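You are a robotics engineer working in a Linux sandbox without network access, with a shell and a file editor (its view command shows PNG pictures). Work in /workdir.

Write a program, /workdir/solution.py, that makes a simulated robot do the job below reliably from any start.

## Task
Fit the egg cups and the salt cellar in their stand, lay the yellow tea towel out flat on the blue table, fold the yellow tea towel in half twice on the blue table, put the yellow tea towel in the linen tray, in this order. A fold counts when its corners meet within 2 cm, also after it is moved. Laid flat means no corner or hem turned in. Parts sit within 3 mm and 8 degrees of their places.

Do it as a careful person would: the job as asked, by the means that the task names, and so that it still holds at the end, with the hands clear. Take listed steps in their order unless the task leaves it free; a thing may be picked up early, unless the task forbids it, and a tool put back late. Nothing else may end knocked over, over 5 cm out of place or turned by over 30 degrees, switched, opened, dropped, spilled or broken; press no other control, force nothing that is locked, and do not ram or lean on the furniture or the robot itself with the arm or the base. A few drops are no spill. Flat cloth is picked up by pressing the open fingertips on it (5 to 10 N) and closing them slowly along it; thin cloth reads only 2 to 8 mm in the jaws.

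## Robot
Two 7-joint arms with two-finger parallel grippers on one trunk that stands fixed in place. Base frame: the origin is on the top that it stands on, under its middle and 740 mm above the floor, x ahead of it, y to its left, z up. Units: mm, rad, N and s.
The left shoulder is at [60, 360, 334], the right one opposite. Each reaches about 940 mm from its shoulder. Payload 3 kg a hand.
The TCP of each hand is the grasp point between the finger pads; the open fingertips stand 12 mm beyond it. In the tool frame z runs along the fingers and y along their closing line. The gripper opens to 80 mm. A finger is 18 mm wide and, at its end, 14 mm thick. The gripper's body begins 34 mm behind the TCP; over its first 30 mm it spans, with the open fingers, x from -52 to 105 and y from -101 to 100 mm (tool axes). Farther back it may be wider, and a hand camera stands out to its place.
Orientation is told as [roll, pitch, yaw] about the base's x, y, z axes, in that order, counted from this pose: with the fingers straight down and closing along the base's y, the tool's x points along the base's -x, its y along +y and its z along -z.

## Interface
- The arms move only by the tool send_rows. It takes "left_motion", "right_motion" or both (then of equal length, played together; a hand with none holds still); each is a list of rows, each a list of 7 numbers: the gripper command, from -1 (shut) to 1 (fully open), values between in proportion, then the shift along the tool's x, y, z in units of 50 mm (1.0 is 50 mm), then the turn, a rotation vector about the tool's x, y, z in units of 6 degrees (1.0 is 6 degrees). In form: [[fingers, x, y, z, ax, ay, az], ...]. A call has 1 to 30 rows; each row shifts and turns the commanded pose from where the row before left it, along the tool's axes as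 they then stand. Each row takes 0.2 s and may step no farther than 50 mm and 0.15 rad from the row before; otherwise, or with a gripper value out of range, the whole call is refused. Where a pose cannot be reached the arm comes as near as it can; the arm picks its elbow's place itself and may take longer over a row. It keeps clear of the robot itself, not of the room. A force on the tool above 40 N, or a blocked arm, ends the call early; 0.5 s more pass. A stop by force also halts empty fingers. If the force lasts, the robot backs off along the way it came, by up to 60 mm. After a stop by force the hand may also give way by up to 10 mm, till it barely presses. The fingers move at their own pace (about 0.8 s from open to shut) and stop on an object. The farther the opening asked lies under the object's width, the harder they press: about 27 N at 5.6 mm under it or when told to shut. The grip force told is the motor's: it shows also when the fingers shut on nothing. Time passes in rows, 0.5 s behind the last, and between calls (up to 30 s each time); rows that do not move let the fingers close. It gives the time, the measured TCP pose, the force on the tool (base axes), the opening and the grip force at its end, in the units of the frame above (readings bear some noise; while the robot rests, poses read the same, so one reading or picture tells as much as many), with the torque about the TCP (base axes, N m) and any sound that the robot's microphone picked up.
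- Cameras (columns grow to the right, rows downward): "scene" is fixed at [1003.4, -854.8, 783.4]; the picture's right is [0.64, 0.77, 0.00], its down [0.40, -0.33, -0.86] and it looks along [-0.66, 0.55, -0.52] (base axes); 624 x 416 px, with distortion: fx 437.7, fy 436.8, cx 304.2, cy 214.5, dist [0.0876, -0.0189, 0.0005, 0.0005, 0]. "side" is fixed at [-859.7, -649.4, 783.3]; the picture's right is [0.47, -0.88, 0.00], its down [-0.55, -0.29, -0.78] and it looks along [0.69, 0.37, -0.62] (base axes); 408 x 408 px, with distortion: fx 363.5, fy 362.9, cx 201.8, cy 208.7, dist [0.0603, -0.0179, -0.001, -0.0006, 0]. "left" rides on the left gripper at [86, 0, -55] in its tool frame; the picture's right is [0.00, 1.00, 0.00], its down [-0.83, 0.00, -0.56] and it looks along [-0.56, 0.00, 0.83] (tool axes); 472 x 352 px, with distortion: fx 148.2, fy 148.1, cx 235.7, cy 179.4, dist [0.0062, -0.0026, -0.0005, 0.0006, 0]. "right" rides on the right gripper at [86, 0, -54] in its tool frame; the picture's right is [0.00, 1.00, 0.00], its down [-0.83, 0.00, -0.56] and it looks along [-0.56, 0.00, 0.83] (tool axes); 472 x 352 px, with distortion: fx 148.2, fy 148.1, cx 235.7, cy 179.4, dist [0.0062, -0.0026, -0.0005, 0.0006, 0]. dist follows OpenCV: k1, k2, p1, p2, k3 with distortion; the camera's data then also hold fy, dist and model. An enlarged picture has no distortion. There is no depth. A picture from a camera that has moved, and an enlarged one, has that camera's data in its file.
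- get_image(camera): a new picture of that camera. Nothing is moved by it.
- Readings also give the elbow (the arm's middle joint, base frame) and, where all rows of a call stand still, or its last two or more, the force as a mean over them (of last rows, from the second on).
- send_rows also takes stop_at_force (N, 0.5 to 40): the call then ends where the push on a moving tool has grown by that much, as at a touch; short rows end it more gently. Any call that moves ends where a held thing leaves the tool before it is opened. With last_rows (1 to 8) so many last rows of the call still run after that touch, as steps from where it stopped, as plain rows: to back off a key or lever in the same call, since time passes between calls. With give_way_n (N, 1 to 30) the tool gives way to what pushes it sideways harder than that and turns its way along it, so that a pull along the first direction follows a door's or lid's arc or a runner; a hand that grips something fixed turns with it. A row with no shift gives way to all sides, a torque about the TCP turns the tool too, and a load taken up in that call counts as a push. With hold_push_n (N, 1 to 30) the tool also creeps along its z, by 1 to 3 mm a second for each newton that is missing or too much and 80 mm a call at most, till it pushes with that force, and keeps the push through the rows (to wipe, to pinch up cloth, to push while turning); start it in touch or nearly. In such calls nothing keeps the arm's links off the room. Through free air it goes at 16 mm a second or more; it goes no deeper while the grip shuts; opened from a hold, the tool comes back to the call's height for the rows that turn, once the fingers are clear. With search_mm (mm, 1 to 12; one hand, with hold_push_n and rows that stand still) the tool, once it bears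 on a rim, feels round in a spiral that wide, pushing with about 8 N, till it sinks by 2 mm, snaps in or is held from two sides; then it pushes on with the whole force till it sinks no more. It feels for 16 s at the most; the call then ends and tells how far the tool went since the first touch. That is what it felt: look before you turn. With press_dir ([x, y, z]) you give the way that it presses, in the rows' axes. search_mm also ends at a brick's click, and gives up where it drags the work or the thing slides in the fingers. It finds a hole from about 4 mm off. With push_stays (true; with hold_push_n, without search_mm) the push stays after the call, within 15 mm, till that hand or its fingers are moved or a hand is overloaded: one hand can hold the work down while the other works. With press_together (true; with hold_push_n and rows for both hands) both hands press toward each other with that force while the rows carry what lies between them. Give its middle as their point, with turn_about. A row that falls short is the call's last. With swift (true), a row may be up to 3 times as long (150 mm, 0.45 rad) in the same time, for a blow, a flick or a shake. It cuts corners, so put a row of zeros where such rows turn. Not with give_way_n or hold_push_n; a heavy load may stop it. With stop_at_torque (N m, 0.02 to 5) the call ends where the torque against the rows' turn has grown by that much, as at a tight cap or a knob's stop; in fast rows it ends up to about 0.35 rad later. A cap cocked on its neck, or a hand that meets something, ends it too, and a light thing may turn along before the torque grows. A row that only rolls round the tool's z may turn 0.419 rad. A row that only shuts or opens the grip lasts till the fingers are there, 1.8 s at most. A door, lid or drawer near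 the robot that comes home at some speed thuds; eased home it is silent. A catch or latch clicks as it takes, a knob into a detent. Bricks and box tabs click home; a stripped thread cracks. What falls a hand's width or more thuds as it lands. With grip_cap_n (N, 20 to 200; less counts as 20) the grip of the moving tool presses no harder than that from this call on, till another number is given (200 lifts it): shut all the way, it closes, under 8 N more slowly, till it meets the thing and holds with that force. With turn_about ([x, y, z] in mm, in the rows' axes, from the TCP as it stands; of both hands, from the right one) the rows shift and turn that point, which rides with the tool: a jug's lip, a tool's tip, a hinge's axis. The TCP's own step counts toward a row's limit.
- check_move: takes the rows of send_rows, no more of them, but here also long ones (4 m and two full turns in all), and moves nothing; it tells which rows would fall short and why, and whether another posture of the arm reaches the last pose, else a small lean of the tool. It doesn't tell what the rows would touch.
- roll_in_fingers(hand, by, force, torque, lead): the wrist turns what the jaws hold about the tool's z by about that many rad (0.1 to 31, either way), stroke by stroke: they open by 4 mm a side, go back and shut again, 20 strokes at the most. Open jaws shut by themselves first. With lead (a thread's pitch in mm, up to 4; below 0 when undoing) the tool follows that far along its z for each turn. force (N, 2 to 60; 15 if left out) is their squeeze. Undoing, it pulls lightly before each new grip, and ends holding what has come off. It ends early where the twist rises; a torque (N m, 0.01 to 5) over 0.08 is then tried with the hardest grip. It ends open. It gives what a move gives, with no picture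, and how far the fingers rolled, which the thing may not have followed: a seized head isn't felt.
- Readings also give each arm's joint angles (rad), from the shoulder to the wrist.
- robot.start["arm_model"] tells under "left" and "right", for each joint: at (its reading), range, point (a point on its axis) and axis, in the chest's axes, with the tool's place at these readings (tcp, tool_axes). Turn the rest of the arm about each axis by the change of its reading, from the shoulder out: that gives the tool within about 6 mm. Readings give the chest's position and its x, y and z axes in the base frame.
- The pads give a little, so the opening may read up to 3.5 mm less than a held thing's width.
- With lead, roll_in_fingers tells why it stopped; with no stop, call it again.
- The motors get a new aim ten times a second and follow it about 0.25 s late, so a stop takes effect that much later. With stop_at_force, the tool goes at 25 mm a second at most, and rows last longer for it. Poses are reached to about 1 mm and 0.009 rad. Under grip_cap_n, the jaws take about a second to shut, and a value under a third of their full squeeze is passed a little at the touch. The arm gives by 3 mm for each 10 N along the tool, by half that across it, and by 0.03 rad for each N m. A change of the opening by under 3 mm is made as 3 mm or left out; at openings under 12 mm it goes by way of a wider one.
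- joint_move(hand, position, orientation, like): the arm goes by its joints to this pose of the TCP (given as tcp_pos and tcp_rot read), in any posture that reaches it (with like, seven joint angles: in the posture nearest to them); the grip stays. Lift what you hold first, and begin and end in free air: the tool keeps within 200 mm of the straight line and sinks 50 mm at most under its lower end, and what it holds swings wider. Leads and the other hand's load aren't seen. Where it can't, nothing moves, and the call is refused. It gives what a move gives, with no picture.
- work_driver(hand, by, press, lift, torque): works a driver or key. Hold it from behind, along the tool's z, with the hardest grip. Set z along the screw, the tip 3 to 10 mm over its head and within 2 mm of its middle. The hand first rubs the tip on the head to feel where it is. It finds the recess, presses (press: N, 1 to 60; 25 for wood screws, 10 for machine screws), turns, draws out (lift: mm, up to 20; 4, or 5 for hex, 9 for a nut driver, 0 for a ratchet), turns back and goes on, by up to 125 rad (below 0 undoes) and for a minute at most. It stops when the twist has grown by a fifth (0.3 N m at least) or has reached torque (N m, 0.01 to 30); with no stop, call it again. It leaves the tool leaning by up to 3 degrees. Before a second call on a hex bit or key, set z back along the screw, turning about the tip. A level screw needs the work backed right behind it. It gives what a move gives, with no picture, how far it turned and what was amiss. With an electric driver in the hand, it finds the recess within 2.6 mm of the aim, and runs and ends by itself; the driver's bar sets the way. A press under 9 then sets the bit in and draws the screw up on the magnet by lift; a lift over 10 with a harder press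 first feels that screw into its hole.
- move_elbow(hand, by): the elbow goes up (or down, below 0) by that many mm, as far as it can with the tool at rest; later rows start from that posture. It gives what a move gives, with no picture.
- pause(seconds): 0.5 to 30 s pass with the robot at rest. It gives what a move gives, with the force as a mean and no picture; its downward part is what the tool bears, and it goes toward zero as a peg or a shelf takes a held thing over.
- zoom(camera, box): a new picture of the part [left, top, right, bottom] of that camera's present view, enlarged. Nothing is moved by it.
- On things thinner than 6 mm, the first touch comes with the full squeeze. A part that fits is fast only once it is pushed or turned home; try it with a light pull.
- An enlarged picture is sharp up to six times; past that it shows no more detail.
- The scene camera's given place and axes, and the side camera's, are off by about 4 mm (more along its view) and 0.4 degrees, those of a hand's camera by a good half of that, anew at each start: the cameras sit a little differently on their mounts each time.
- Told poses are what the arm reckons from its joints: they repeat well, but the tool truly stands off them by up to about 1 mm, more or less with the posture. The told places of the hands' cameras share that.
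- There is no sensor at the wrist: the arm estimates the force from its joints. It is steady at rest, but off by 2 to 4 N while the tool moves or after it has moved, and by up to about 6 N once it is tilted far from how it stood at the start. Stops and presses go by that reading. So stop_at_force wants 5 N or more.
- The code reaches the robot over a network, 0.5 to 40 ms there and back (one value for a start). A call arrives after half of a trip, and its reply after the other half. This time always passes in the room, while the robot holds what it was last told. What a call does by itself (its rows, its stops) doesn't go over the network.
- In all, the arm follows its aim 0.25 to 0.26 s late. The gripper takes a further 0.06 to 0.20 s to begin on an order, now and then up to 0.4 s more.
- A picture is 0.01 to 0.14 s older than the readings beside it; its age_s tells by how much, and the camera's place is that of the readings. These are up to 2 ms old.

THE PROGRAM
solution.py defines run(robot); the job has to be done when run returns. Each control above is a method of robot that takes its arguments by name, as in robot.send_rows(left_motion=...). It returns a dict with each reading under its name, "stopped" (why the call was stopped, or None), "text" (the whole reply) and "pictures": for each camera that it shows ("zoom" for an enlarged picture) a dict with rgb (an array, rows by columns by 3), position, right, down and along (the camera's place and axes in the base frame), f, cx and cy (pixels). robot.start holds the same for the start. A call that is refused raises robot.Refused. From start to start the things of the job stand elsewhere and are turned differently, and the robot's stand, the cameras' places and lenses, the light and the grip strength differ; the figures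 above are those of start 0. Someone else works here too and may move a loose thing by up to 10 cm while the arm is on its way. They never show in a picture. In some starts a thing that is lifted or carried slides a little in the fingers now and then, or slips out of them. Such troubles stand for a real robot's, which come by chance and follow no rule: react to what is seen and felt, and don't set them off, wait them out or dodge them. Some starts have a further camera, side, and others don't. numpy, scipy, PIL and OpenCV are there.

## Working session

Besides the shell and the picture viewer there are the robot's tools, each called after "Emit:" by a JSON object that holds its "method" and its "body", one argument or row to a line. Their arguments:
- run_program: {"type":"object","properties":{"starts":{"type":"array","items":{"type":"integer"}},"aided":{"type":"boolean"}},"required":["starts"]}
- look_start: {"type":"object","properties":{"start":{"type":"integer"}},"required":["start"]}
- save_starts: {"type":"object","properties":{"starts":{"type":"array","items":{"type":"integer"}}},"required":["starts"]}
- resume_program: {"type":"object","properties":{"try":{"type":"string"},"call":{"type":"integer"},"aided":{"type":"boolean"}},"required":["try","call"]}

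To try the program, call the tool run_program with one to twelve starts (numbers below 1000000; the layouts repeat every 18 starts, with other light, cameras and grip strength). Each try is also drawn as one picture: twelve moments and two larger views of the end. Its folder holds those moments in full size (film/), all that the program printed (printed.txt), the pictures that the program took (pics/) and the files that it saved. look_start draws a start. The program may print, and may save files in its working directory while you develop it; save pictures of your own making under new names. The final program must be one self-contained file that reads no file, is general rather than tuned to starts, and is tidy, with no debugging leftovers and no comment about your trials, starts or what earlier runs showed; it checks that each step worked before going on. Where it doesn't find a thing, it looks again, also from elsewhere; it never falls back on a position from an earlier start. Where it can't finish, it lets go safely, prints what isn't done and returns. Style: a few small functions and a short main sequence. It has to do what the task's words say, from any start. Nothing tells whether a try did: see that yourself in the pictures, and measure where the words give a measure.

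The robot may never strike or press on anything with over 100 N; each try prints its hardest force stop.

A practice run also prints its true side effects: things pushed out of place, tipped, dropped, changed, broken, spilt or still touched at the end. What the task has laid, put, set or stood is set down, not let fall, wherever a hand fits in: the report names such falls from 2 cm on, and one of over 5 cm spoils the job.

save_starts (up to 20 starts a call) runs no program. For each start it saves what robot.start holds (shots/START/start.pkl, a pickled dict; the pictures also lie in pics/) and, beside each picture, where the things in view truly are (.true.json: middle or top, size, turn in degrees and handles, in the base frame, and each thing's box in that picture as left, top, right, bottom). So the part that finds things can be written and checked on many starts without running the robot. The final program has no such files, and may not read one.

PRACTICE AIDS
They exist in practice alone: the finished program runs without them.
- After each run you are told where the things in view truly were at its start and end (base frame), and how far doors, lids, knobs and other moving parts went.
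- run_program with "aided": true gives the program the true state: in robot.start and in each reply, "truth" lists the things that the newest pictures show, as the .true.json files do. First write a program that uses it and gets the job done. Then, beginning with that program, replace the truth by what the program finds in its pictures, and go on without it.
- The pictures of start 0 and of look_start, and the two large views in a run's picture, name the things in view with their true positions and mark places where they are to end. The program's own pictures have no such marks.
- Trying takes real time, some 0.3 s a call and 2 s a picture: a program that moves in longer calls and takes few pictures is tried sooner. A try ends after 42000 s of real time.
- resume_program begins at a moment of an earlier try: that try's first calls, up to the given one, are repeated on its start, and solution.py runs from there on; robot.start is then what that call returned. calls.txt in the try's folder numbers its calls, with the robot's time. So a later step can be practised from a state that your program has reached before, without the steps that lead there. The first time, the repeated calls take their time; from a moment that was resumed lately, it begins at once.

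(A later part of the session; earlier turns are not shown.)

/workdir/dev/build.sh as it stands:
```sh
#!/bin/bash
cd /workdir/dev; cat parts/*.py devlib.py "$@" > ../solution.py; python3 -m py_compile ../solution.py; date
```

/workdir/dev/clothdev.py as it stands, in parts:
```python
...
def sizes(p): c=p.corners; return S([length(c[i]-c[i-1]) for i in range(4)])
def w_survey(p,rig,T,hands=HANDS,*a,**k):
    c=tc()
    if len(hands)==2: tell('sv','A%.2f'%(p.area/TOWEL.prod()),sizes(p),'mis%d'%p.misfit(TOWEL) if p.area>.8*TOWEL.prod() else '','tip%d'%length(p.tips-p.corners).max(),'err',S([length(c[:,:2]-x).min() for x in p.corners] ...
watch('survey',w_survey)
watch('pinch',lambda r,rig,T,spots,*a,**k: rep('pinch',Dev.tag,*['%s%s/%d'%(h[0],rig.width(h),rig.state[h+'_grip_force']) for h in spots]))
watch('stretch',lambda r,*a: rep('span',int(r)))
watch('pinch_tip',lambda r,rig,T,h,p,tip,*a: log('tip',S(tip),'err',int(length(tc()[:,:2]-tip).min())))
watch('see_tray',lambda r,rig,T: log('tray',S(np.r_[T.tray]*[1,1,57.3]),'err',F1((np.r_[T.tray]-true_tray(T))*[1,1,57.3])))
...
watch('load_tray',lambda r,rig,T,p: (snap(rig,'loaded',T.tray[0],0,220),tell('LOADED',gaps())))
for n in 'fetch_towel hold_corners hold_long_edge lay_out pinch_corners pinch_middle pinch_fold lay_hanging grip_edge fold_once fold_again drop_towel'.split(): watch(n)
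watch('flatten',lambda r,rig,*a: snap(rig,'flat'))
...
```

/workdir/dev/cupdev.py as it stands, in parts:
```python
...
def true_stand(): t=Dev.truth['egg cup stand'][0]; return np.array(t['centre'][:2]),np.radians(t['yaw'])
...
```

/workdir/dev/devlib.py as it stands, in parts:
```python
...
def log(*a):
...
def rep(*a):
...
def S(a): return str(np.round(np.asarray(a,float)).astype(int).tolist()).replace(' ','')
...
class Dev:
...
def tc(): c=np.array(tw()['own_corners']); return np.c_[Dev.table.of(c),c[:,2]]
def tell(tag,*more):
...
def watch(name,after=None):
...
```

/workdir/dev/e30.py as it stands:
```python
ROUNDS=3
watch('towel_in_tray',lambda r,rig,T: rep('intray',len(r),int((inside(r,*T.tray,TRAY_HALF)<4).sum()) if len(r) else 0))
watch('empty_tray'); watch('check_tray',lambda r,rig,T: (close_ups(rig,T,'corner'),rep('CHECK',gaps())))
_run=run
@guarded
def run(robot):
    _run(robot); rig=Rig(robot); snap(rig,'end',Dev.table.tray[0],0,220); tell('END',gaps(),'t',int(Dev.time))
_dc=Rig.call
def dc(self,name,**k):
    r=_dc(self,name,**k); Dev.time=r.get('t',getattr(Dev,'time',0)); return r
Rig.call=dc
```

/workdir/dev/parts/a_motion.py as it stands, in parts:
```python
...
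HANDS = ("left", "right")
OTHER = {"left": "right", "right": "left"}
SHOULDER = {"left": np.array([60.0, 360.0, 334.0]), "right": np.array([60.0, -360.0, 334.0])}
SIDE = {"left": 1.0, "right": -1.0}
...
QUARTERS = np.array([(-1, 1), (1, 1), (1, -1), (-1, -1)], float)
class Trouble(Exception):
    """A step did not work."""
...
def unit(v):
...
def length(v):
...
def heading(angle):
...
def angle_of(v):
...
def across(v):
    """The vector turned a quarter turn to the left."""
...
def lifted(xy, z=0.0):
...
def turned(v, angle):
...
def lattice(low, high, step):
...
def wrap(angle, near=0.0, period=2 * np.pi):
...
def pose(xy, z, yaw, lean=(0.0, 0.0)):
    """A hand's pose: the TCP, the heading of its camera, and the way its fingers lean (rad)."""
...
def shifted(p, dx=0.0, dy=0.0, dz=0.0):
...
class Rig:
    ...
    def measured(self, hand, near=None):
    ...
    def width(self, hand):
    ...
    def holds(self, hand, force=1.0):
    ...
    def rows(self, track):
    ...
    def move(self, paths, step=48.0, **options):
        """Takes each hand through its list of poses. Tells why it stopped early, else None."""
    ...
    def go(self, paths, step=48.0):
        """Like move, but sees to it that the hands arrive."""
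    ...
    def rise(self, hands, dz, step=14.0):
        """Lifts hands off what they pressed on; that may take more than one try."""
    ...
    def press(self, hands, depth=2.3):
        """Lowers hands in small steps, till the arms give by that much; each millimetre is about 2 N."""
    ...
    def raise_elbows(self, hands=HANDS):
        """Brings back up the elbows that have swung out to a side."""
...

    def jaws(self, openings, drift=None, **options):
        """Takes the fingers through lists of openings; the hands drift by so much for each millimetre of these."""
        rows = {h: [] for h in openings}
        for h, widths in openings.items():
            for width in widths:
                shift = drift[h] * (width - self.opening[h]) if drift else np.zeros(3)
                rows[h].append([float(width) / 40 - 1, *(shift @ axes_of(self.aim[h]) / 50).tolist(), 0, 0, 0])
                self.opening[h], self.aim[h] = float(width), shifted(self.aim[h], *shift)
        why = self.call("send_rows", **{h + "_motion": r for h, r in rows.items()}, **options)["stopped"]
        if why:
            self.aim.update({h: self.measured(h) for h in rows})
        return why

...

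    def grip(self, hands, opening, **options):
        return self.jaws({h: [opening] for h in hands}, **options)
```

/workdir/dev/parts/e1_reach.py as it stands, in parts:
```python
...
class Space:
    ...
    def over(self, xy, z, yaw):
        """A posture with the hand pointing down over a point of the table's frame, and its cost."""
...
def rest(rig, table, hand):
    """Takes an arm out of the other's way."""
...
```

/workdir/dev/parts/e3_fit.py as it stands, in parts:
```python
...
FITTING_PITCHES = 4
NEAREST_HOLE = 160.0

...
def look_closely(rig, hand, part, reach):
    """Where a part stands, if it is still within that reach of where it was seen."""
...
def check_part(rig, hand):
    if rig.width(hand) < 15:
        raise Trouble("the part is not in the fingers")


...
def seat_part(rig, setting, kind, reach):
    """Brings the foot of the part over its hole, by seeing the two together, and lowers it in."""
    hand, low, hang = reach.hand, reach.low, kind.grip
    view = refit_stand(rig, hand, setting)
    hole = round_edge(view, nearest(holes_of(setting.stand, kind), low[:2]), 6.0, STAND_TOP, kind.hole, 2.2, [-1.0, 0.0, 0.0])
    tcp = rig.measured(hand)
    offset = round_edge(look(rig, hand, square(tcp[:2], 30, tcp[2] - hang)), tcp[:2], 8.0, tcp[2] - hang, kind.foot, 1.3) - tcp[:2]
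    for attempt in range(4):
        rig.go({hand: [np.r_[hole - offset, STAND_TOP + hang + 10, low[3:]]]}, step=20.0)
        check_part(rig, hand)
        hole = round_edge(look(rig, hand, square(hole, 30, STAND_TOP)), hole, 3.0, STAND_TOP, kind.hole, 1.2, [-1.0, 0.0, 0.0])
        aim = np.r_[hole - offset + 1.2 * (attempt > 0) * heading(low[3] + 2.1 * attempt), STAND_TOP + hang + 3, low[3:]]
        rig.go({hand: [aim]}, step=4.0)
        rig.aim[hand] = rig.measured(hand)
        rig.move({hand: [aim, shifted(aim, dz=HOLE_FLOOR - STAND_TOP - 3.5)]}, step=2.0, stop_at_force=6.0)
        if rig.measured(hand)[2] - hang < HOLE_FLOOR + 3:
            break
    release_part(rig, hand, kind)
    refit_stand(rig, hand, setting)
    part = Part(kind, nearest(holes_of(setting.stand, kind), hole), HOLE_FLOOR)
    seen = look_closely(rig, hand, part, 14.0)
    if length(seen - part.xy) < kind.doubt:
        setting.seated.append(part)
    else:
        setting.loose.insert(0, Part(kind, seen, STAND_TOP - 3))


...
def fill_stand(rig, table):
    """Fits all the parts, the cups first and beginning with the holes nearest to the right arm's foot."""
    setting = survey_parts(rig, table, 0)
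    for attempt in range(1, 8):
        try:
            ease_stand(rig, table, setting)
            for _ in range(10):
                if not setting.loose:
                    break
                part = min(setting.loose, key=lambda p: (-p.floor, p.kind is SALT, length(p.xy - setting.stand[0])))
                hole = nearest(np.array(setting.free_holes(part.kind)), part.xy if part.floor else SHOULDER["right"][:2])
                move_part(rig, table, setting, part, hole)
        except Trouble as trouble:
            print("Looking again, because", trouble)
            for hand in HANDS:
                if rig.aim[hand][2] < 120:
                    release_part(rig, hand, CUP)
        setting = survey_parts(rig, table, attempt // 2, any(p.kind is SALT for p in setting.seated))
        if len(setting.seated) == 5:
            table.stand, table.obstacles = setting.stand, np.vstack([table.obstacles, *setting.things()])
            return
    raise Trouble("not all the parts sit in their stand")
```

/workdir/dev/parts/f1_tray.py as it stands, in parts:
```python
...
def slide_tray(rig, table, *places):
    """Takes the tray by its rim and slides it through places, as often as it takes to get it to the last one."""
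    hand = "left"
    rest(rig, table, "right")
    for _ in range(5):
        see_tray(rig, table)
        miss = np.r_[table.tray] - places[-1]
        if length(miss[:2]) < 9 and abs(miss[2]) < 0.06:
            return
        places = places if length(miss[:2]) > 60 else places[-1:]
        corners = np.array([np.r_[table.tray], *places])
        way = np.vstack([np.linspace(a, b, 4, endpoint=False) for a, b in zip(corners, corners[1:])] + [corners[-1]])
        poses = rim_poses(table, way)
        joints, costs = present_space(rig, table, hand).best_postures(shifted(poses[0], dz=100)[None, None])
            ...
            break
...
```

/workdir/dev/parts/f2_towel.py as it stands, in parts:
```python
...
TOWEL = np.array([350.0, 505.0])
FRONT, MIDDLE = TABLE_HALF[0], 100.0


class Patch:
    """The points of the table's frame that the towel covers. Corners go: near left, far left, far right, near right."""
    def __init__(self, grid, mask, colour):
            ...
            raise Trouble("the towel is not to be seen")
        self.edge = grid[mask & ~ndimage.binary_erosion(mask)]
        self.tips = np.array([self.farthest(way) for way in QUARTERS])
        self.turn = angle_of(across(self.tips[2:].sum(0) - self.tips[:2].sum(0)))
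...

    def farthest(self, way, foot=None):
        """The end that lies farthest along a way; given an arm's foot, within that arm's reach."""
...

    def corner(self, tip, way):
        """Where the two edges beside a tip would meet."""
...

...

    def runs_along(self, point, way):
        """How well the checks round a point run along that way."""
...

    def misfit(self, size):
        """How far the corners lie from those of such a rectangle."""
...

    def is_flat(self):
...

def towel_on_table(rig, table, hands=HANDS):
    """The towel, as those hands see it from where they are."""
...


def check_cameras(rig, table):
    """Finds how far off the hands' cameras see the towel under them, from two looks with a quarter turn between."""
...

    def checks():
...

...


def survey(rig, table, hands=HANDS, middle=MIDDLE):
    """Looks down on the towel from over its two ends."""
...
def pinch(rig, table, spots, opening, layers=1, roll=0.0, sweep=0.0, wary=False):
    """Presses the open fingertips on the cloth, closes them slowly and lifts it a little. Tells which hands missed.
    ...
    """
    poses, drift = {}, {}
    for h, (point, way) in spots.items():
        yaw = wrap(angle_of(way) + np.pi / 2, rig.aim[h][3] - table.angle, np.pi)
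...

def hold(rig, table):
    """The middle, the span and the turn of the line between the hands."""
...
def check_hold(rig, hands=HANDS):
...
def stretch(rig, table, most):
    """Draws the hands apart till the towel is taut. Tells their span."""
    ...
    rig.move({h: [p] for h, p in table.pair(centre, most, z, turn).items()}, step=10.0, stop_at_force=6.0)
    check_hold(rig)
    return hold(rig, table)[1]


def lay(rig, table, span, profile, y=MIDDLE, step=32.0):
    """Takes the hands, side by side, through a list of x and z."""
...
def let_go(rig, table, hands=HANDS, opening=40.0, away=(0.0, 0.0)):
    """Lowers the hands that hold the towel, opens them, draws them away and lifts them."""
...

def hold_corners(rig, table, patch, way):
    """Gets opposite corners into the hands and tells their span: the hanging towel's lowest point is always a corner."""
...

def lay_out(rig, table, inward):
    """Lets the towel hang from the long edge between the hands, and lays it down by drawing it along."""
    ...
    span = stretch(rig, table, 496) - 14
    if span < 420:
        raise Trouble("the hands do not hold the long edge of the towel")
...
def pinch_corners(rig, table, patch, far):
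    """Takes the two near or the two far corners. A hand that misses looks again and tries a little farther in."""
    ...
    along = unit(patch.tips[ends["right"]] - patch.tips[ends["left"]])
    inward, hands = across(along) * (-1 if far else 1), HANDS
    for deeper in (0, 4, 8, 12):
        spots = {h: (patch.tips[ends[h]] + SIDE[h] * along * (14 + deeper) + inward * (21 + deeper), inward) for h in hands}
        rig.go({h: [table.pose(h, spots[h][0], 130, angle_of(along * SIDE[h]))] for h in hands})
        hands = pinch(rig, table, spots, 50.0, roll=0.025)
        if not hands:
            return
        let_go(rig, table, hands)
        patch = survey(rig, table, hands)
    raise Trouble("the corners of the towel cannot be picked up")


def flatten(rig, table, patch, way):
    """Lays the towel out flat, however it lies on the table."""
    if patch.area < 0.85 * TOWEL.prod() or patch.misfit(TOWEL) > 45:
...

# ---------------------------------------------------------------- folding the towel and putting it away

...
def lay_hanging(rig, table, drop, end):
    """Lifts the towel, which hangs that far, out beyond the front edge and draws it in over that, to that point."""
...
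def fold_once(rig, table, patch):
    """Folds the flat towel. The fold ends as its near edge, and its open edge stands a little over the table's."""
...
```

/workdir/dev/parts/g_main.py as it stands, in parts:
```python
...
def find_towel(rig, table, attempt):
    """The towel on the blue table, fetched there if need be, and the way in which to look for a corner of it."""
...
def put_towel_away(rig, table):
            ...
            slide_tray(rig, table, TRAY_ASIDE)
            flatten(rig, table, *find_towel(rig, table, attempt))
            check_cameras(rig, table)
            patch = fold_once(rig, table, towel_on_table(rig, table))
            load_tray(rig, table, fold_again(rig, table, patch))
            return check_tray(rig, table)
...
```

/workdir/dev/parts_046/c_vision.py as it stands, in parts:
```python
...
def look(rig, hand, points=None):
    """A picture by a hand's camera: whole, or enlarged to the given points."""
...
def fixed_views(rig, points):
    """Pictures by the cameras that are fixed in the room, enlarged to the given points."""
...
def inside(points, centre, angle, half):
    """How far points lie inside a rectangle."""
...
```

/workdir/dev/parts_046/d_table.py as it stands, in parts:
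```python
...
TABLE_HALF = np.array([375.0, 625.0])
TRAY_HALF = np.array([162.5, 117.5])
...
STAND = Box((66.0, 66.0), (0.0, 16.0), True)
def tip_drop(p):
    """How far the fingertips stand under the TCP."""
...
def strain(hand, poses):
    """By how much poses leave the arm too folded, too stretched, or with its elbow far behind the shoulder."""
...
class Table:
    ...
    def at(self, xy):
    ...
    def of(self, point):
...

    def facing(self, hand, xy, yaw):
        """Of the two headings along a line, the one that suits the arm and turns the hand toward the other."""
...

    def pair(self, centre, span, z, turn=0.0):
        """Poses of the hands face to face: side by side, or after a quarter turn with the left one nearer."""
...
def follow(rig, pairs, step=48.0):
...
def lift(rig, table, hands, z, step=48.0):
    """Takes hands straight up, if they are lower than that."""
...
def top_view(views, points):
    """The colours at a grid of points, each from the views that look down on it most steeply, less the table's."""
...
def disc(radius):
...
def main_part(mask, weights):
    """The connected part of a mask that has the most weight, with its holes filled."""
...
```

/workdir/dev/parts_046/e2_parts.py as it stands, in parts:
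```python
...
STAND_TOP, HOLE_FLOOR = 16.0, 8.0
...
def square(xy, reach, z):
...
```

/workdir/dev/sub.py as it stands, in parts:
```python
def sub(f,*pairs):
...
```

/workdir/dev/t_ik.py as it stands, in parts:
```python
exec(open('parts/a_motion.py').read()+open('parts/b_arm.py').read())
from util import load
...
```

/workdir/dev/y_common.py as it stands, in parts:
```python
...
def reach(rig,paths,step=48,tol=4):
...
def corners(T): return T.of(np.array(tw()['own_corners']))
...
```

View /workdir/dev/v.png

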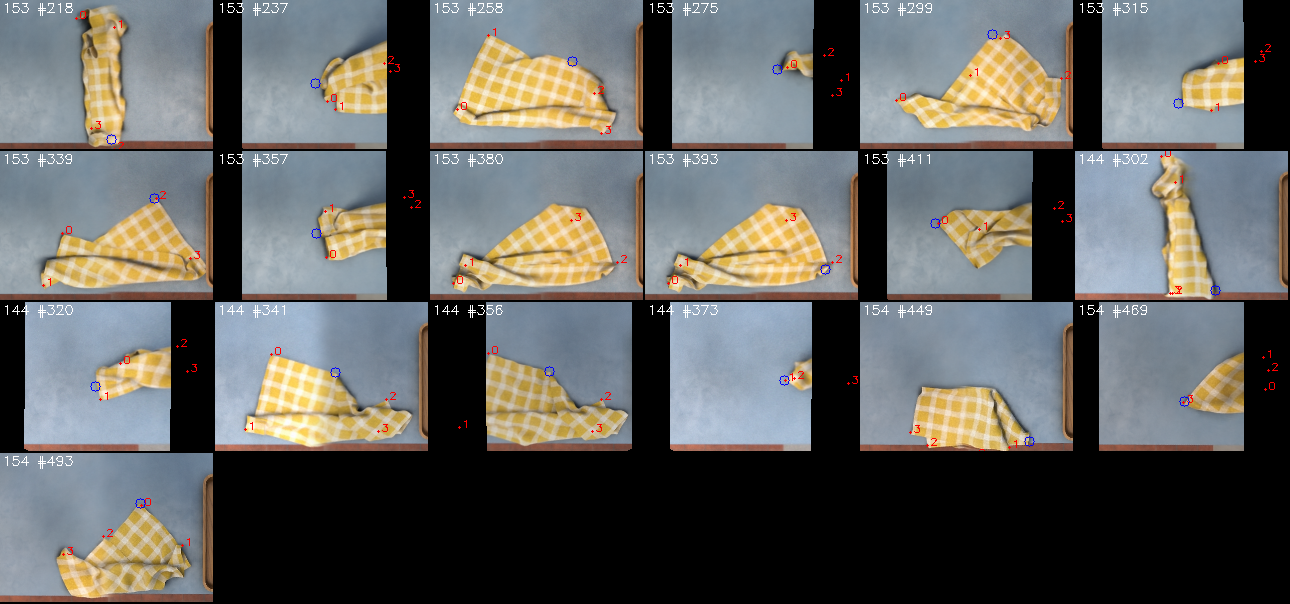

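```bash
cd /workdir/dev && rm -rf parts_051 && cp -r parts parts_051 && cat sub.py && python3 - <<'E'
from sub import sub
sub('parts/a_motion.py',
('''    def jaws(self, openings, drift=None, **options):''','''    def jaws(self, openings, drift=None):'''),
('''for h, r in rows.items()}, **options)["stopped"]
        if why:
            self.aim.update({h: self.measured(h) for h in rows})
''','''for h, r in rows.items()})["stopped"]
        if why:
            self.aim.update({h: self.measured(h) for h in rows})
            self.opening.update({h: min(self.width(h), 80.0) for h in rows if self.state[h + "_grip_force"] < 2})
'''),
('''    def grip(self, hands, opening, **options):
        return self.jaws({h: [opening] for h in hands}, **options)''','''    def grip(self, hands, opening):
        return self.jaws({h: [opening] for h in hands})'''))
sub('parts/f1_tray.py',('length(miss[:2]) < 9 and abs(miss[2]) < 0.06','length(miss[:2]) < 15 and abs(miss[2]) < 0.08'))
sub('parts/e3_fit.py',
('''        if rig.measured(hand)[2] - hang < HOLE_FLOOR + 3:
            break
''','''        sunk = rig.measured(hand)[2] - hang < HOLE_FLOOR + 3
        if sunk:
            break
'''),
('''    seen = look_closely(rig, hand, part, 14.0)
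''','''    seen = part.xy if sunk else look_closely(rig, hand, part, 14.0)
'''),
('''    if rig.width(hand) < 15:''','''    if rig.width(hand) < 15 or not rig.holds(hand):'''))
s=open('parts/f2_towel.py').read()
def cut(a,b,new):
    global s
    i=s.index(a); j=s.index(b,i); s=s[:i]+new+s[j:]
cut('        self.edge = grid[mask &','        self.tips =','''        rim = mask & ~ndimage.binary_erosion(mask)
        kernel = disc(int(36 / (grid[1, 0, 0] - grid[0, 0, 0]))).astype(np.float32)
        self.edge, self.angles = grid[rim], 2 * np.pi * cv2.filter2D(mask.astype(np.float32), -1, kernel / kernel.sum())[rim]
''')
cut('    def farthest(','    def corner(','''    def farthest(self, way, sharpness=0.0, foot=None):
        """The end that lies farthest along a way, with a gain for being pointed; given an arm's foot, within its reach."""
        beyond = 0.0 if foot is None else np.maximum(0, abs(length(self.edge - foot) - 470) - 280)
        return self.edge[np.argmax(self.edge @ unit(way) - sharpness * self.angles - 3 * beyond)]

''')
cut('    def runs_along(','    def misfit(','''    def checks(self, point):
        """The way that the checks run round a point, as a complex number of four times that angle."""
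        return np.exp(1j * np.angle(self.weave[length(self.points - point) < 42].sum()))

''')
cut('def towel_on_table(','def check_cameras(','''def towel_in(views, table):
    grid = lattice((-160, -330), (FRONT - 1, 560), 2.0)
    colour, seen = top_view(views, lifted(table.at(grid), 3.0))
    free = seen & (inside(grid, *table.tray, TRAY_HALF) < -5) & (inside(table.at(grid), *table.stand, STAND.half) < -8)
    yellow = (free & (colour[..., 1] > 0.6) & (colour[..., 2] > 0.25)).astype(np.uint8)
    cloth = (free & (colour[..., 1] > 0.25)).astype(np.uint8) & cv2.dilate(yellow, disc(14))
    return Patch(grid, main_part(cv2.morphologyEx(cloth, cv2.MORPH_OPEN, disc(1)), yellow), colour)


def towel_on_table(rig, table, hands=HANDS):
    """The towel, as those hands see it from where they are."""
    views = []
    for h in hands:
        y = table.of(rig.aim[h])[1]
        field = [(x, y + SIDE[h] * dy) for x in (-110, 400) for dy in (-215 if len(hands) > 1 else -290, 150)]
        views.append(look(rig, h, lifted(table.at(field))))
        views[-1].position[:2] -= turned(rig.camera_error[h], rig.aim[h][3])
    return towel_in(views, table)


''')
cut('''    poses, drift = {}, {}
''','def hold(','''    poses, above, drift = {}, {}, {}
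    for h, (point, way) in spots.items():
        yaw = wrap(angle_of(way) + np.pi / 2, rig.aim[h][3] - table.angle, np.pi)
        poses[h], above[h] = table.pose(h, point, 15, yaw), [table.pose(h, point, 100, yaw)]
        poses[h][2] = tip_drop(poses[h]) + 3.0 + 1.2 * layers
        poses[h][4:] += roll * way @ table.axes
        drift[h] = lifted(sweep / 2 * way @ table.axes)
        rig.opening[h] = opening
    rig.go(above)
    rig.raise_elbows(poses)
    if wary:
        rig.move({h: [p] for h, p in poses.items()}, stop_at_force=10.0)
    else:
        rig.go({h: [shifted(p, dz=25)] for h, p in poses.items()}, step=20.0)
        rig.move({h: [p] for h, p in poses.items()}, step=6.0)
    for depth in (2.3, 1.2, 0.6):
        rig.press(poses, depth)
        if not rig.jaws({h: [*np.linspace(rig.opening[h], min(rig.opening[h], 12), 7)[1:], 0, 0] for h in poses}, drift):
            break
    rig.opening.update(dict.fromkeys(poses, 0.0))
    rig.rise(poses, 3)
    for _ in range(2):
        slack = [h for h in poses if rig.width(h) > 1.2 and not rig.holds(h, 12.0)]
        if slack:
            rig.jaws({h: [rig.width(h) + 4.5] for h in slack})
            rig.grip(slack, 0.0)
    rig.rise(poses, 39)
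    return [h for h in poses if not rig.holds(h, 2.8)]


def pinch_tip(rig, table, hand, patch, tip, depth, wish):
    """Takes a pointed end of the towel by one of its two hems, with the hand's heading as near to a wish as may be."""
    inward, angle = patch.inward(tip), patch.angles[length(patch.edge - tip).argmin()]
    point = np.minimum(tip + depth * inward, (FRONT - 12, table.tray[0][1] - TRAY_HALF[1] - 48))
    yaws = [angle_of(inward) + side * angle / 2 + back for side in (-1, 1) for back in (0, np.pi)]
    yaw = min(yaws, key=lambda y: strain(hand, table.pose(hand, point, 15, y)) + abs(wrap(y - wish)))
    way = across(heading(yaw)) * np.sign(across(heading(yaw)) @ inward)
    rig.opening[hand] = 50.0
    rig.go({hand: [table.pose(hand, point, 130, yaw)]})
    return not pinch(rig, table, {hand: (point, way)}, 50.0, roll=0.025)


def take_tip(rig, table, hand, way, middle, patch=None, toward=None):
    """Takes the end of the towel that lies farthest along a way, a little deeper after each miss."""
    for depth in (24.0, 28.0, 33.0, 39.0):
        patch = patch or survey(rig, table, [hand], middle)
        tip = patch.farthest(way, 22.0, table.of(SHOULDER[hand]))
        if pinch_tip(rig, table, hand, patch, tip, depth, -SIDE[hand] * np.pi / 2 if toward is None else angle_of(toward - tip)):
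            return
        let_go(rig, table, [hand])
        patch = None
    raise Trouble("a corner of the towel cannot be picked up")


''')
cut('def hold_corners(','def lay_out(','''def lay_flaps(rig, table, span):
    """Lays the towel down as it hangs between two ends, drawing it in over the front edge to spread its flaps."""
    lay(rig, table, span - 12, [(FRONT + 45, 370), (FRONT + 45, 175), (FRONT - 15, 150), (120, 75), (65, 60)], MIDDLE - 10)
    rig.raise_elbows()


def hold_corners(rig, table, patch, way):
    """Gets opposite corners into the hands and tells their span: the hanging towel's lowest point is a corner."""
    for attempt in range(5):
        rig.go({"right": [table.pose("right", (230, -260), 330, np.pi / 2, True)]})
        take_tip(rig, table, "left", way, 0.0, patch)
        lift(rig, table, ["left"], 150)
        rig.go({"left": [table.pose("left", xy, z, -1.0, True) for xy, z in (((200, 60), 480), ((230, -40), 670))]})
        rig.raise_elbows(["left"])
        rig.go({"left": [table.pose("left", xy, z, -1.0, True) for xy, z in (((235, -50), 610), ((130, 350), 340))]}, 40.0)
        check_hold(rig, ["left"])
        take_tip(rig, table, "right", (0.25, -1.0), 235.0)
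        lift(rig, table, ["right"], 120)
        follow(rig, [table.pair(np.array([190.0, MIDDLE]), 380, 370)])
        rig.raise_elbows()
        span = stretch(rig, table, 580)
        if span > 550:
            return span
        lay_flaps(rig, table, span)
        let_go(rig, table)
        patch, way = survey(rig, table), (1.0, 0.3 - 0.6 * (attempt % 2))
    raise Trouble("two corners of the towel cannot be got")


def hold_long_edge(rig, table, span):
    """Lays the towel down as it hangs from its diagonal, and takes the upper of its two flaps by the long edge."""
    lay_flaps(rig, table, span)
    patch = towel_in(fixed_views(rig, square(table.at((220, MIDDLE)), 230, 0)), table)
    ways = {h: (0.9, 0.45 * SIDE[h]) for h in HANDS}
    tips = {h: patch.farthest(ways[h], 22.0) for h in HANDS}
    overlap = patch.checks((tips["left"] + tips["right"]) / 2 - [130, 0])
    hand = min(HANDS, key=lambda h: abs(patch.checks(tips[h] - [48, -14 * SIDE[h]]) - overlap))
    let_go(rig, table, [hand])
    take_tip(rig, table, hand, ways[hand], MIDDLE, toward=table.of(rig.aim[OTHER[hand]]))
    check_hold(rig)


''')
s=s.replace("    if span < 420:","    if span < 405:")
cut('def flatten(','# ---------------------------------------------------------------- folding','''def press_corners(rig, table, patch):
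    """Strokes down the corners that curl up, from within. Tells whether there were any."""
    curled = length(patch.tips - patch.corners) > 5
    for ends in ((1, 2), (0, 3)):
        paths = {h: [table.pose(h, patch.corners[k] + turned(unit(QUARTERS[k]), patch.turn) * out, 15, -SIDE[h] * np.pi / 2)
                     for out in (-52, -18, -6)] for h, k in zip(HANDS, ends) if curled[k]}
        for h, path in paths.items():
            rig.opening[h] = 0.0
            for p, z in zip(path, (11, 9, 3.5)):
                p[2] = tip_drop(p) + z
        if paths:
            rig.go({h: [table.pose(h, table.of(path[0]), 100, -SIDE[h] * np.pi / 2)] for h, path in paths.items()})
            rig.go({h: path[:1] for h, path in paths.items()}, step=22.0)
            rig.move({h: path[1:] for h, path in paths.items()}, step=7.0)
            rig.press(paths, 1.2)
            rig.rise(paths, 35)
            rig.opening.update(dict.fromkeys(paths, 40.0))
            lift(rig, table, paths, 130)
    return curled.any()


def flatten(rig, table, patch, way):
    """Lays the towel out flat, however it lies on the table. The edge that trails comes out best, so they take turns."""
    if patch.area < 0.85 * TOWEL.prod() or patch.misfit(TOWEL) > 45:
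        hold_long_edge(rig, table, hold_corners(rig, table, patch, way))
        lay_out(rig, table, True)
    patch = survey(rig, table)
    if patch.area > 0.8 * TOWEL.prod():
        check_cameras(rig, table)
        patch = towel_on_table(rig, table)
    for far, inward in RELAYS:
        if patch.is_flat() or patch.area < 0.8 * TOWEL.prod():
            break
        if pinch_corners(rig, table, patch, far):
            lay_out(rig, table, inward)
        patch = survey(rig, table)
        if not patch.is_flat() and patch.misfit(TOWEL) < 14 and press_corners(rig, table, patch):
            patch = survey(rig, table)
    if not patch.is_flat():
        raise Trouble("the towel does not lie flat")
    return patch


''')
cut('''    inward, hands = across(along) * (-1 if far''','def press_corners(','''    inward, hands = across(along) * (-1 if far else 1), HANDS
    for deeper in (0, 5, 12):
        spots = {h: (patch.tips[ends[h]] + SIDE[h] * along * (14 + deeper) + inward * (21 + deeper), inward) for h in hands}
        rig.go({h: [table.pose(h, spots[h][0], 130, angle_of(along * SIDE[h]))] for h in hands})
        hands = pinch(rig, table, spots, 50.0 + deeper, roll=0.025)
        if not hands:
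            return True
        let_go(rig, table, hands)
        patch = survey(rig, table, hands)
    let_go(rig, table)
    return False


''')
s=s.replace('''FRONT, MIDDLE = TABLE_HALF[0], 100.0
''','''FRONT, MIDDLE = TABLE_HALF[0], 100.0
# Whether the towel is taken by its far corners, and whether it is then laid inward; the two together turn it over.
RELAYS = 2 * [(True, False), (False, True)] + [(True, True)] + 2 * [(True, False), (False, True)]
''')
s=s.replace('''    check_hold(rig)
    lay_hanging(rig, table, TOWEL[0] / 2''','''    check_hold(rig)
    if rig.width("right") < 3.5:
        raise Trouble("only one layer of the towel is in the fingers")
    lay_hanging(rig, table, TOWEL[0] / 2''')
open('parts/f2_towel.py','w').write(s)
sub('parts/g_main.py',('''            flatten(rig, table, *find_towel(rig, table, attempt))
            check_cameras(rig, table)
            patch = fold_once(rig, table, towel_on_table(rig, table))
''','''            patch = fold_once(rig, table, flatten(rig, table, *find_towel(rig, table, attempt)))
'''))
s=open('parts/d_table.py').read(); cut('    def facing(','    def pair(',''); open('parts/d_table.py','w').write(s)
E
grep -n 'drop_end\|facing\|runs_along' parts/*.py *dev.py; cat m1.py mock.py
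```

```text
def sub(f,*pairs):
    s=open(f).read()
    for a,b in pairs:
        assert a in s,(f,a)
        s=s.replace(a,b)
    open(f,'w').write(s)
parts/c_vision.py:98:            facing = dot(view.position[:2] - points, normals) > 0
parts/c_vision.py:99:            colour, seen = view.sample(lifted(probes, np.where(facing, *self.heights)))
def see_tray(rig,T): hover(rig,T,'left',np.maximum(T.tray[0],(120,0)),350,-np.pi/2)
def P(c,s):
    g=lattice((-160,-330),(374,560),2.); return Patch(g,inside(g,np.array(c),0,np.array(s)/2)>0,np.zeros(g.shape[:2]+(3,)))
@guarded
def run(robot):
    global towel_on_table
    rig=Rig(robot); T=find_table(rig); T.stand=true_stand(); home=np.r_[T.tray]; rep(S(home*[1,1,57.3])); rest(rig,T,'left')
    slide_tray(rig,T,TRAY_ASIDE); towel_on_table=lambda *a: P((190,100),(350,505)); p=survey(rig,T)
    if VAR:
        rest(rig,T,'left'); fetch_towel(rig,T); survey(rig,T); hold_long_edge(rig,T,hold_corners(rig,T,p,(1,.25))); lay_out(rig,T,True); survey(rig,T)
        pinch_corners(rig,T,p,True); lay_out(rig,T,False); pinch_corners(rig,T,survey(rig,T),False); lay_out(rig,T,True); survey(rig,T)
    check_cameras(rig,T)
    towel_on_table=lambda *a: P((263,28),(222,350)); p=fold_once(rig,T,p)
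    towel_on_table=lambda *a: P((283,100),(175,252)); p=fold_again(rig,T,p)
    load_tray(rig,T,p); slide_tray(rig,T,(160.,280.,home[2]),home); rest(rig,T,'left')
import sys,os,shutil,pickle,numpy as np,cv2
sys.path.insert(0,'/workdir/dev'); import util
from scipy.spatial.transform import Rotation as R
i=int(sys.argv[1]); d='/tmp/mock_start%d'%i; shutil.rmtree(d,ignore_errors=True); os.makedirs(d); os.chdir(d)
G={}; exec(compile(open('/workdir/solution.py').read(),'solution.py','exec'),G)
class Robot:
    class Refused(Exception): pass
    def __init__(s):
        s.start=util.load(i%18); s.truth=s.start['truth']=util.truth(i%18); s.st={k:v for k,v in s.start.items() if k not in('pictures','arm_model')}; s.st['text']=''; s.st['stopped']=None
        t=[x for x in s.truth if x['name']=='blue table'][0]; s.T=G['Table'](t['top'][:2],G['wrap'](np.radians(t['yaw'])+np.pi/2)); s.worst=0
    def ax(s,h): return R.from_euler('xyz',s.st[h+'_tcp_rot']).as_matrix()@G['DOWN']
    def put(s,h,p,A):
        s.st[h+'_tcp_pos']=list(p); s.st[h+'_tcp_rot']=list(R.from_matrix(A@G['DOWN']).as_euler('xyz'))
        lean=G['unit'](A[:2,2])*np.arctan2(np.hypot(*A[:2,2]),-A[2,2]); tw=G['axes_of'](G['pose']((0,0),0,0,lean)).T@A; P=np.r_[p,np.arctan2(tw[0,1],tw[0,0]),lean]
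        Q=G['postures'](h,P,np.linspace(-3.6,2.05,400)); Q=Q[((Q>G['JOINT_LOW'])&(Q<G['JOINT_HIGH'])).all(1)]
        if not len(Q): print('UNREACHABLE',G['Dev'].n,G['Dev'].tag,h,s.T.of(p).round(),P[2:].round(2)); return
        q=Q[np.argmin(((Q-s.st[h+'_joint angles'])**2).sum(1)+.02*Q[:,2]**2)]; s.st[h+'_joint angles']=list(q); s.st[h+'_elbow']=list(G['arm_balls'](h,q)[5:7,:3].mean(0))
    def send_rows(s,**k):
        n=0
        for j in range(30):
            for h in G['HANDS']:
                rows=k.get(h+'_motion',[]); assert len(rows)<=30; n=max(n,len(rows))
                if j<len(rows):
                    r=rows[j]; A=s.ax(h); assert np.linalg.norm(r[1:4])<=1.0001 and np.linalg.norm(r[4:])*np.radians(6)<=.1501 and abs(r[0])<=1,r
                    s.put(h,s.st[h+'_tcp_pos']+A@r[1:4]*50,A@R.from_rotvec(np.array(r[4:])*np.radians(6)).as_matrix()); s.st[h+'_width']=max(2.5,(r[0]+1)*40); s.st[h+'_grip_force']=25.*(r[0]==-1)
            if j<n:
                g=G['gap'](*[G['arm_balls'](h,s.st[h+'_joint angles']) for h in G['HANDS']]); m=min(G['gap'](G['arm_balls'](h,s.st[h+'_joint angles']),G['MAST_BALLS']) for h in G['HANDS'])
                if min(g,m)<10 and j%3==0: print('CLOSE',G['Dev'].n,G['Dev'].tag,int(g),int(m))
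        s.st['t']=round(s.st['t']+.2*n+.5,1); return dict(s.st)
    def joint_move(s,hand,position,orientation,like=None):
        s.st[hand+"_joint angles"]=like
        s.put(hand,np.array(position),R.from_euler("xyz",orientation).as_matrix()@G["DOWN"]); s.st[hand+"_joint angles"]=like; return dict(s.st)
    def move_elbow(s,**k): return dict(s.st)
    pause=move_elbow
    def check_move(s,**k): return {'text':'ok'}
    def zoom(s,camera,box): return {'pictures':{'zoom':s.get_image(camera)['pictures'][camera]},'truth':s.truth}
    def get_image(s,camera):
        p=dict(s.start['pictures'][camera])
        if camera in G['HANDS']:
            A=s.ax(camera); p['position']=s.st[camera+'_tcp_pos']+A@G['CAMERA_PLACE']; p['right'],p['down'],p['along']=G['CAMERA_AXES']@A.T
            x,y=np.meshgrid((np.arange(472)-p['cx'])/p['f'],(np.arange(352)-p['cy'])/p['f']); ray=x[...,None]*p['right']+y[...,None]*p['down']+p['along']
            X=s.T.of(p['position']-ray*p['position'][2]/np.minimum(ray[...,2:],-1e-3)); im=np.zeros((352,472,3),np.uint8); im[:]=(130,150,170); im[X[...,1]<-640]=(220,170,120)
            im[(abs(X-[190,100])<[175,252]).all(-1)|(abs(X-[0,-800])<[70,100]).all(-1)]=(230,200,70); p['rgb']=im
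        return {'pictures':{camera:p},'truth':s.truth}
r=Robot(); G['run'](r); print('t',r.st['t']); os.system('tail -%s rep.txt; grep -A25 Traceback log.txt'%(sys.argv[2] if len(sys.argv)>2 else 5))
```

```bash
cd /workdir/dev && python3 - <<'E'
from sub import sub
sub('parts/f2_towel.py',('''        self.edge, self.angles = grid[rim], 2 * np.pi * cv2.filter2D(mask.astype(np.float32), -1, kernel / kernel.sum())[rim]
''','''        cover = cv2.filter2D(mask.astype(np.float32), -1, kernel / kernel.sum(), borderType=cv2.BORDER_CONSTANT)
        self.edge, self.angles = grid[rim], 2 * np.pi * cover[rim]
'''))
sub('clothdev.py',('''    if len(hands)==2: tell('sv','A%.2f'%(p.area/TOWEL.prod()),sizes(p),'mis%d'%p.misfit(TOWEL) if p.area>.8*TOWEL.prod() else '','tip%d'%length(p.tips-p.corners).max(),'err',S([length(c[:,:2]-x).min() for x in p.corners]))
''','''    if len(hands)<2: return
    if p.area>.8*TOWEL.prod():
        k=[np.argmin(length(c[:,:2]-x)) for x in p.corners]; log('corners',S(c))
        rep('F#%d'%Dev.n,'z'+S(c[k,2]),'off'+S(length(c[k,:2]-p.corners)),'tip'+S(length(p.tips-p.corners)),'m%d'%p.misfit(TOWEL),'FLAT'*bool(p.is_flat()))
    else: rep('sv#%d'%Dev.n,'A%.2f'%(p.area/TOWEL.prod()),*([sizes(p),'m%d'%min(p.misfit(TOWEL/2),p.misfit(np.array([222,350])))] if 'fold' in Dev.tag or 'load' in Dev.tag else []))
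'''),
('''rep('pinch',Dev.tag,*['%s%s/%d'%(h[0],rig.width(h),rig.state[h+'_grip_force']) for h in spots])''','''rep('p'+Dev.tag.replace('pinch_','')[:3],*['%s%s/%d'%(h[0],rig.width(h),rig.state[h+'_grip_force']) if rig.width(h)>1.2 else h[0]+'X' for h in spots])'''),
('''watch('pinch_tip',lambda r,rig,T,h,p,tip,*a: log('tip',S(tip),'err',int(length(tc()[:,:2]-tip).min())))''',
'''_pt=pinch_tip
def pinch_tip(rig,T,h,p,tip,*a):
    log('tip',S(tip)); rep('e%d a%d'%(length(tc()[:,:2]-tip).min(),np.degrees(p.angles[length(p.edge-tip).argmin()]))); return _pt(rig,T,h,p,tip,*a)
watch('pinch_tip'); watch('press_corners',lambda r,*a: r and rep('ramp')); watch('lay_out',lambda r,rig,T,i: rep('in' if i else 'out'))'''),
(' lay_out pinch_corners',' pinch_corners'))
E
cat > e37.py <<'E'
if START%2:
    def smooth_out(rig,T,way): rig.grip(HANDS,30.); rig.rise(HANDS,30)
_fs=fill_stand
def fill_stand(rig,T):
    try: _fs(rig,T)
    except Trouble as e: rep('PARTS FAILED'); T.stand=true_stand(); rest(rig,T,'left')
_fl=flatten
def flatten(rig,T,*a):
    try: return _fl(rig,T,*a)
    except Trouble as e:
        if 'lie flat' not in str(e): raise
        p=towel_on_table(rig,T)
        if p.misfit(TOWEL)>16: raise
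        rep('NOTFLAT go on'); return p
E
sed -i 's/range(1, 8)/range(1, SURVEYS)/; s/^NEAREST_HOLE = 160.0/NEAREST_HOLE = 160.0\nSURVEYS = 10/' parts/e3_fit.py; echo 'SURVEYS=4' >> e37.py
sed -i 's/    check_cameras(rig,T)$/    check_cameras(rig,T); p.tips=p.tips+9; press_corners(rig,T,p); p.tips=p.tips-9; survey(rig,T)/; s/    towel_on_table=lambda \*a: P((283,100)/    Rig.width=lambda s,h: 4. if s.state[h+"_width"]<3 else s.state[h+"_width"]\n&/; s/^        rest(rig,T,.left.); fetch_towel/        globals()["towel_in"]=lambda *a: p; globals()["stretch"]=lambda rig,T,m: m\n&/' m1.py
./build.sh cupdev.py clothdev.py m1.py; for s in 18 19 20; do python3 mock.py $s 1 2>&1 | cut -c1-200 | tail -12; done
```

```text
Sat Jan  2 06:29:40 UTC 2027
tray #403 [44,366,-6]
CLOSE 39 fetch_towel 91 5
CLOSE 39 fetch_towel 108 -10
CLOSE 39 fetch_towel 76 -10
CLOSE 40 fetch_towel 57 -20
CLOSE 41 fetch_towel 63 -17
CLOSE 42 fetch_towel 46 -36
CLOSE 43 fetch_towel 28 -28
CLOSE 44  63 -29
CLOSE 44  166 -12
t 408.6
CLOSE 374 pinch_fold 9 204
CLOSE 375 pinch_fold 9 203
CLOSE 376 pinch_fold 9 202
CLOSE 377 pinch_fold 9 202
CLOSE 378 pinch_fold 9 201
CLOSE 379 pinch_fold 9 200
CLOSE 380 pinch_fold 9 200
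CLOSE 381 pinch_fold 9 199
CLOSE 382 pinch_fold 9 199
CLOSE 383 pinch_fold 9 201
CLOSE 383 pinch_fold 9 208
t 405.8
tray #400 [152,471,1]
CLOSE 343 lay_hanging 8 206
t 400.9
```

```bash
cd /workdir/dev && sed -i 's/^ROUNDS=3/ROUNDS=2/' e30.py && ./build.sh cupdev.py clothdev.py e37.py e30.py
```

```text
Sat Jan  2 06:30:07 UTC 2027
```

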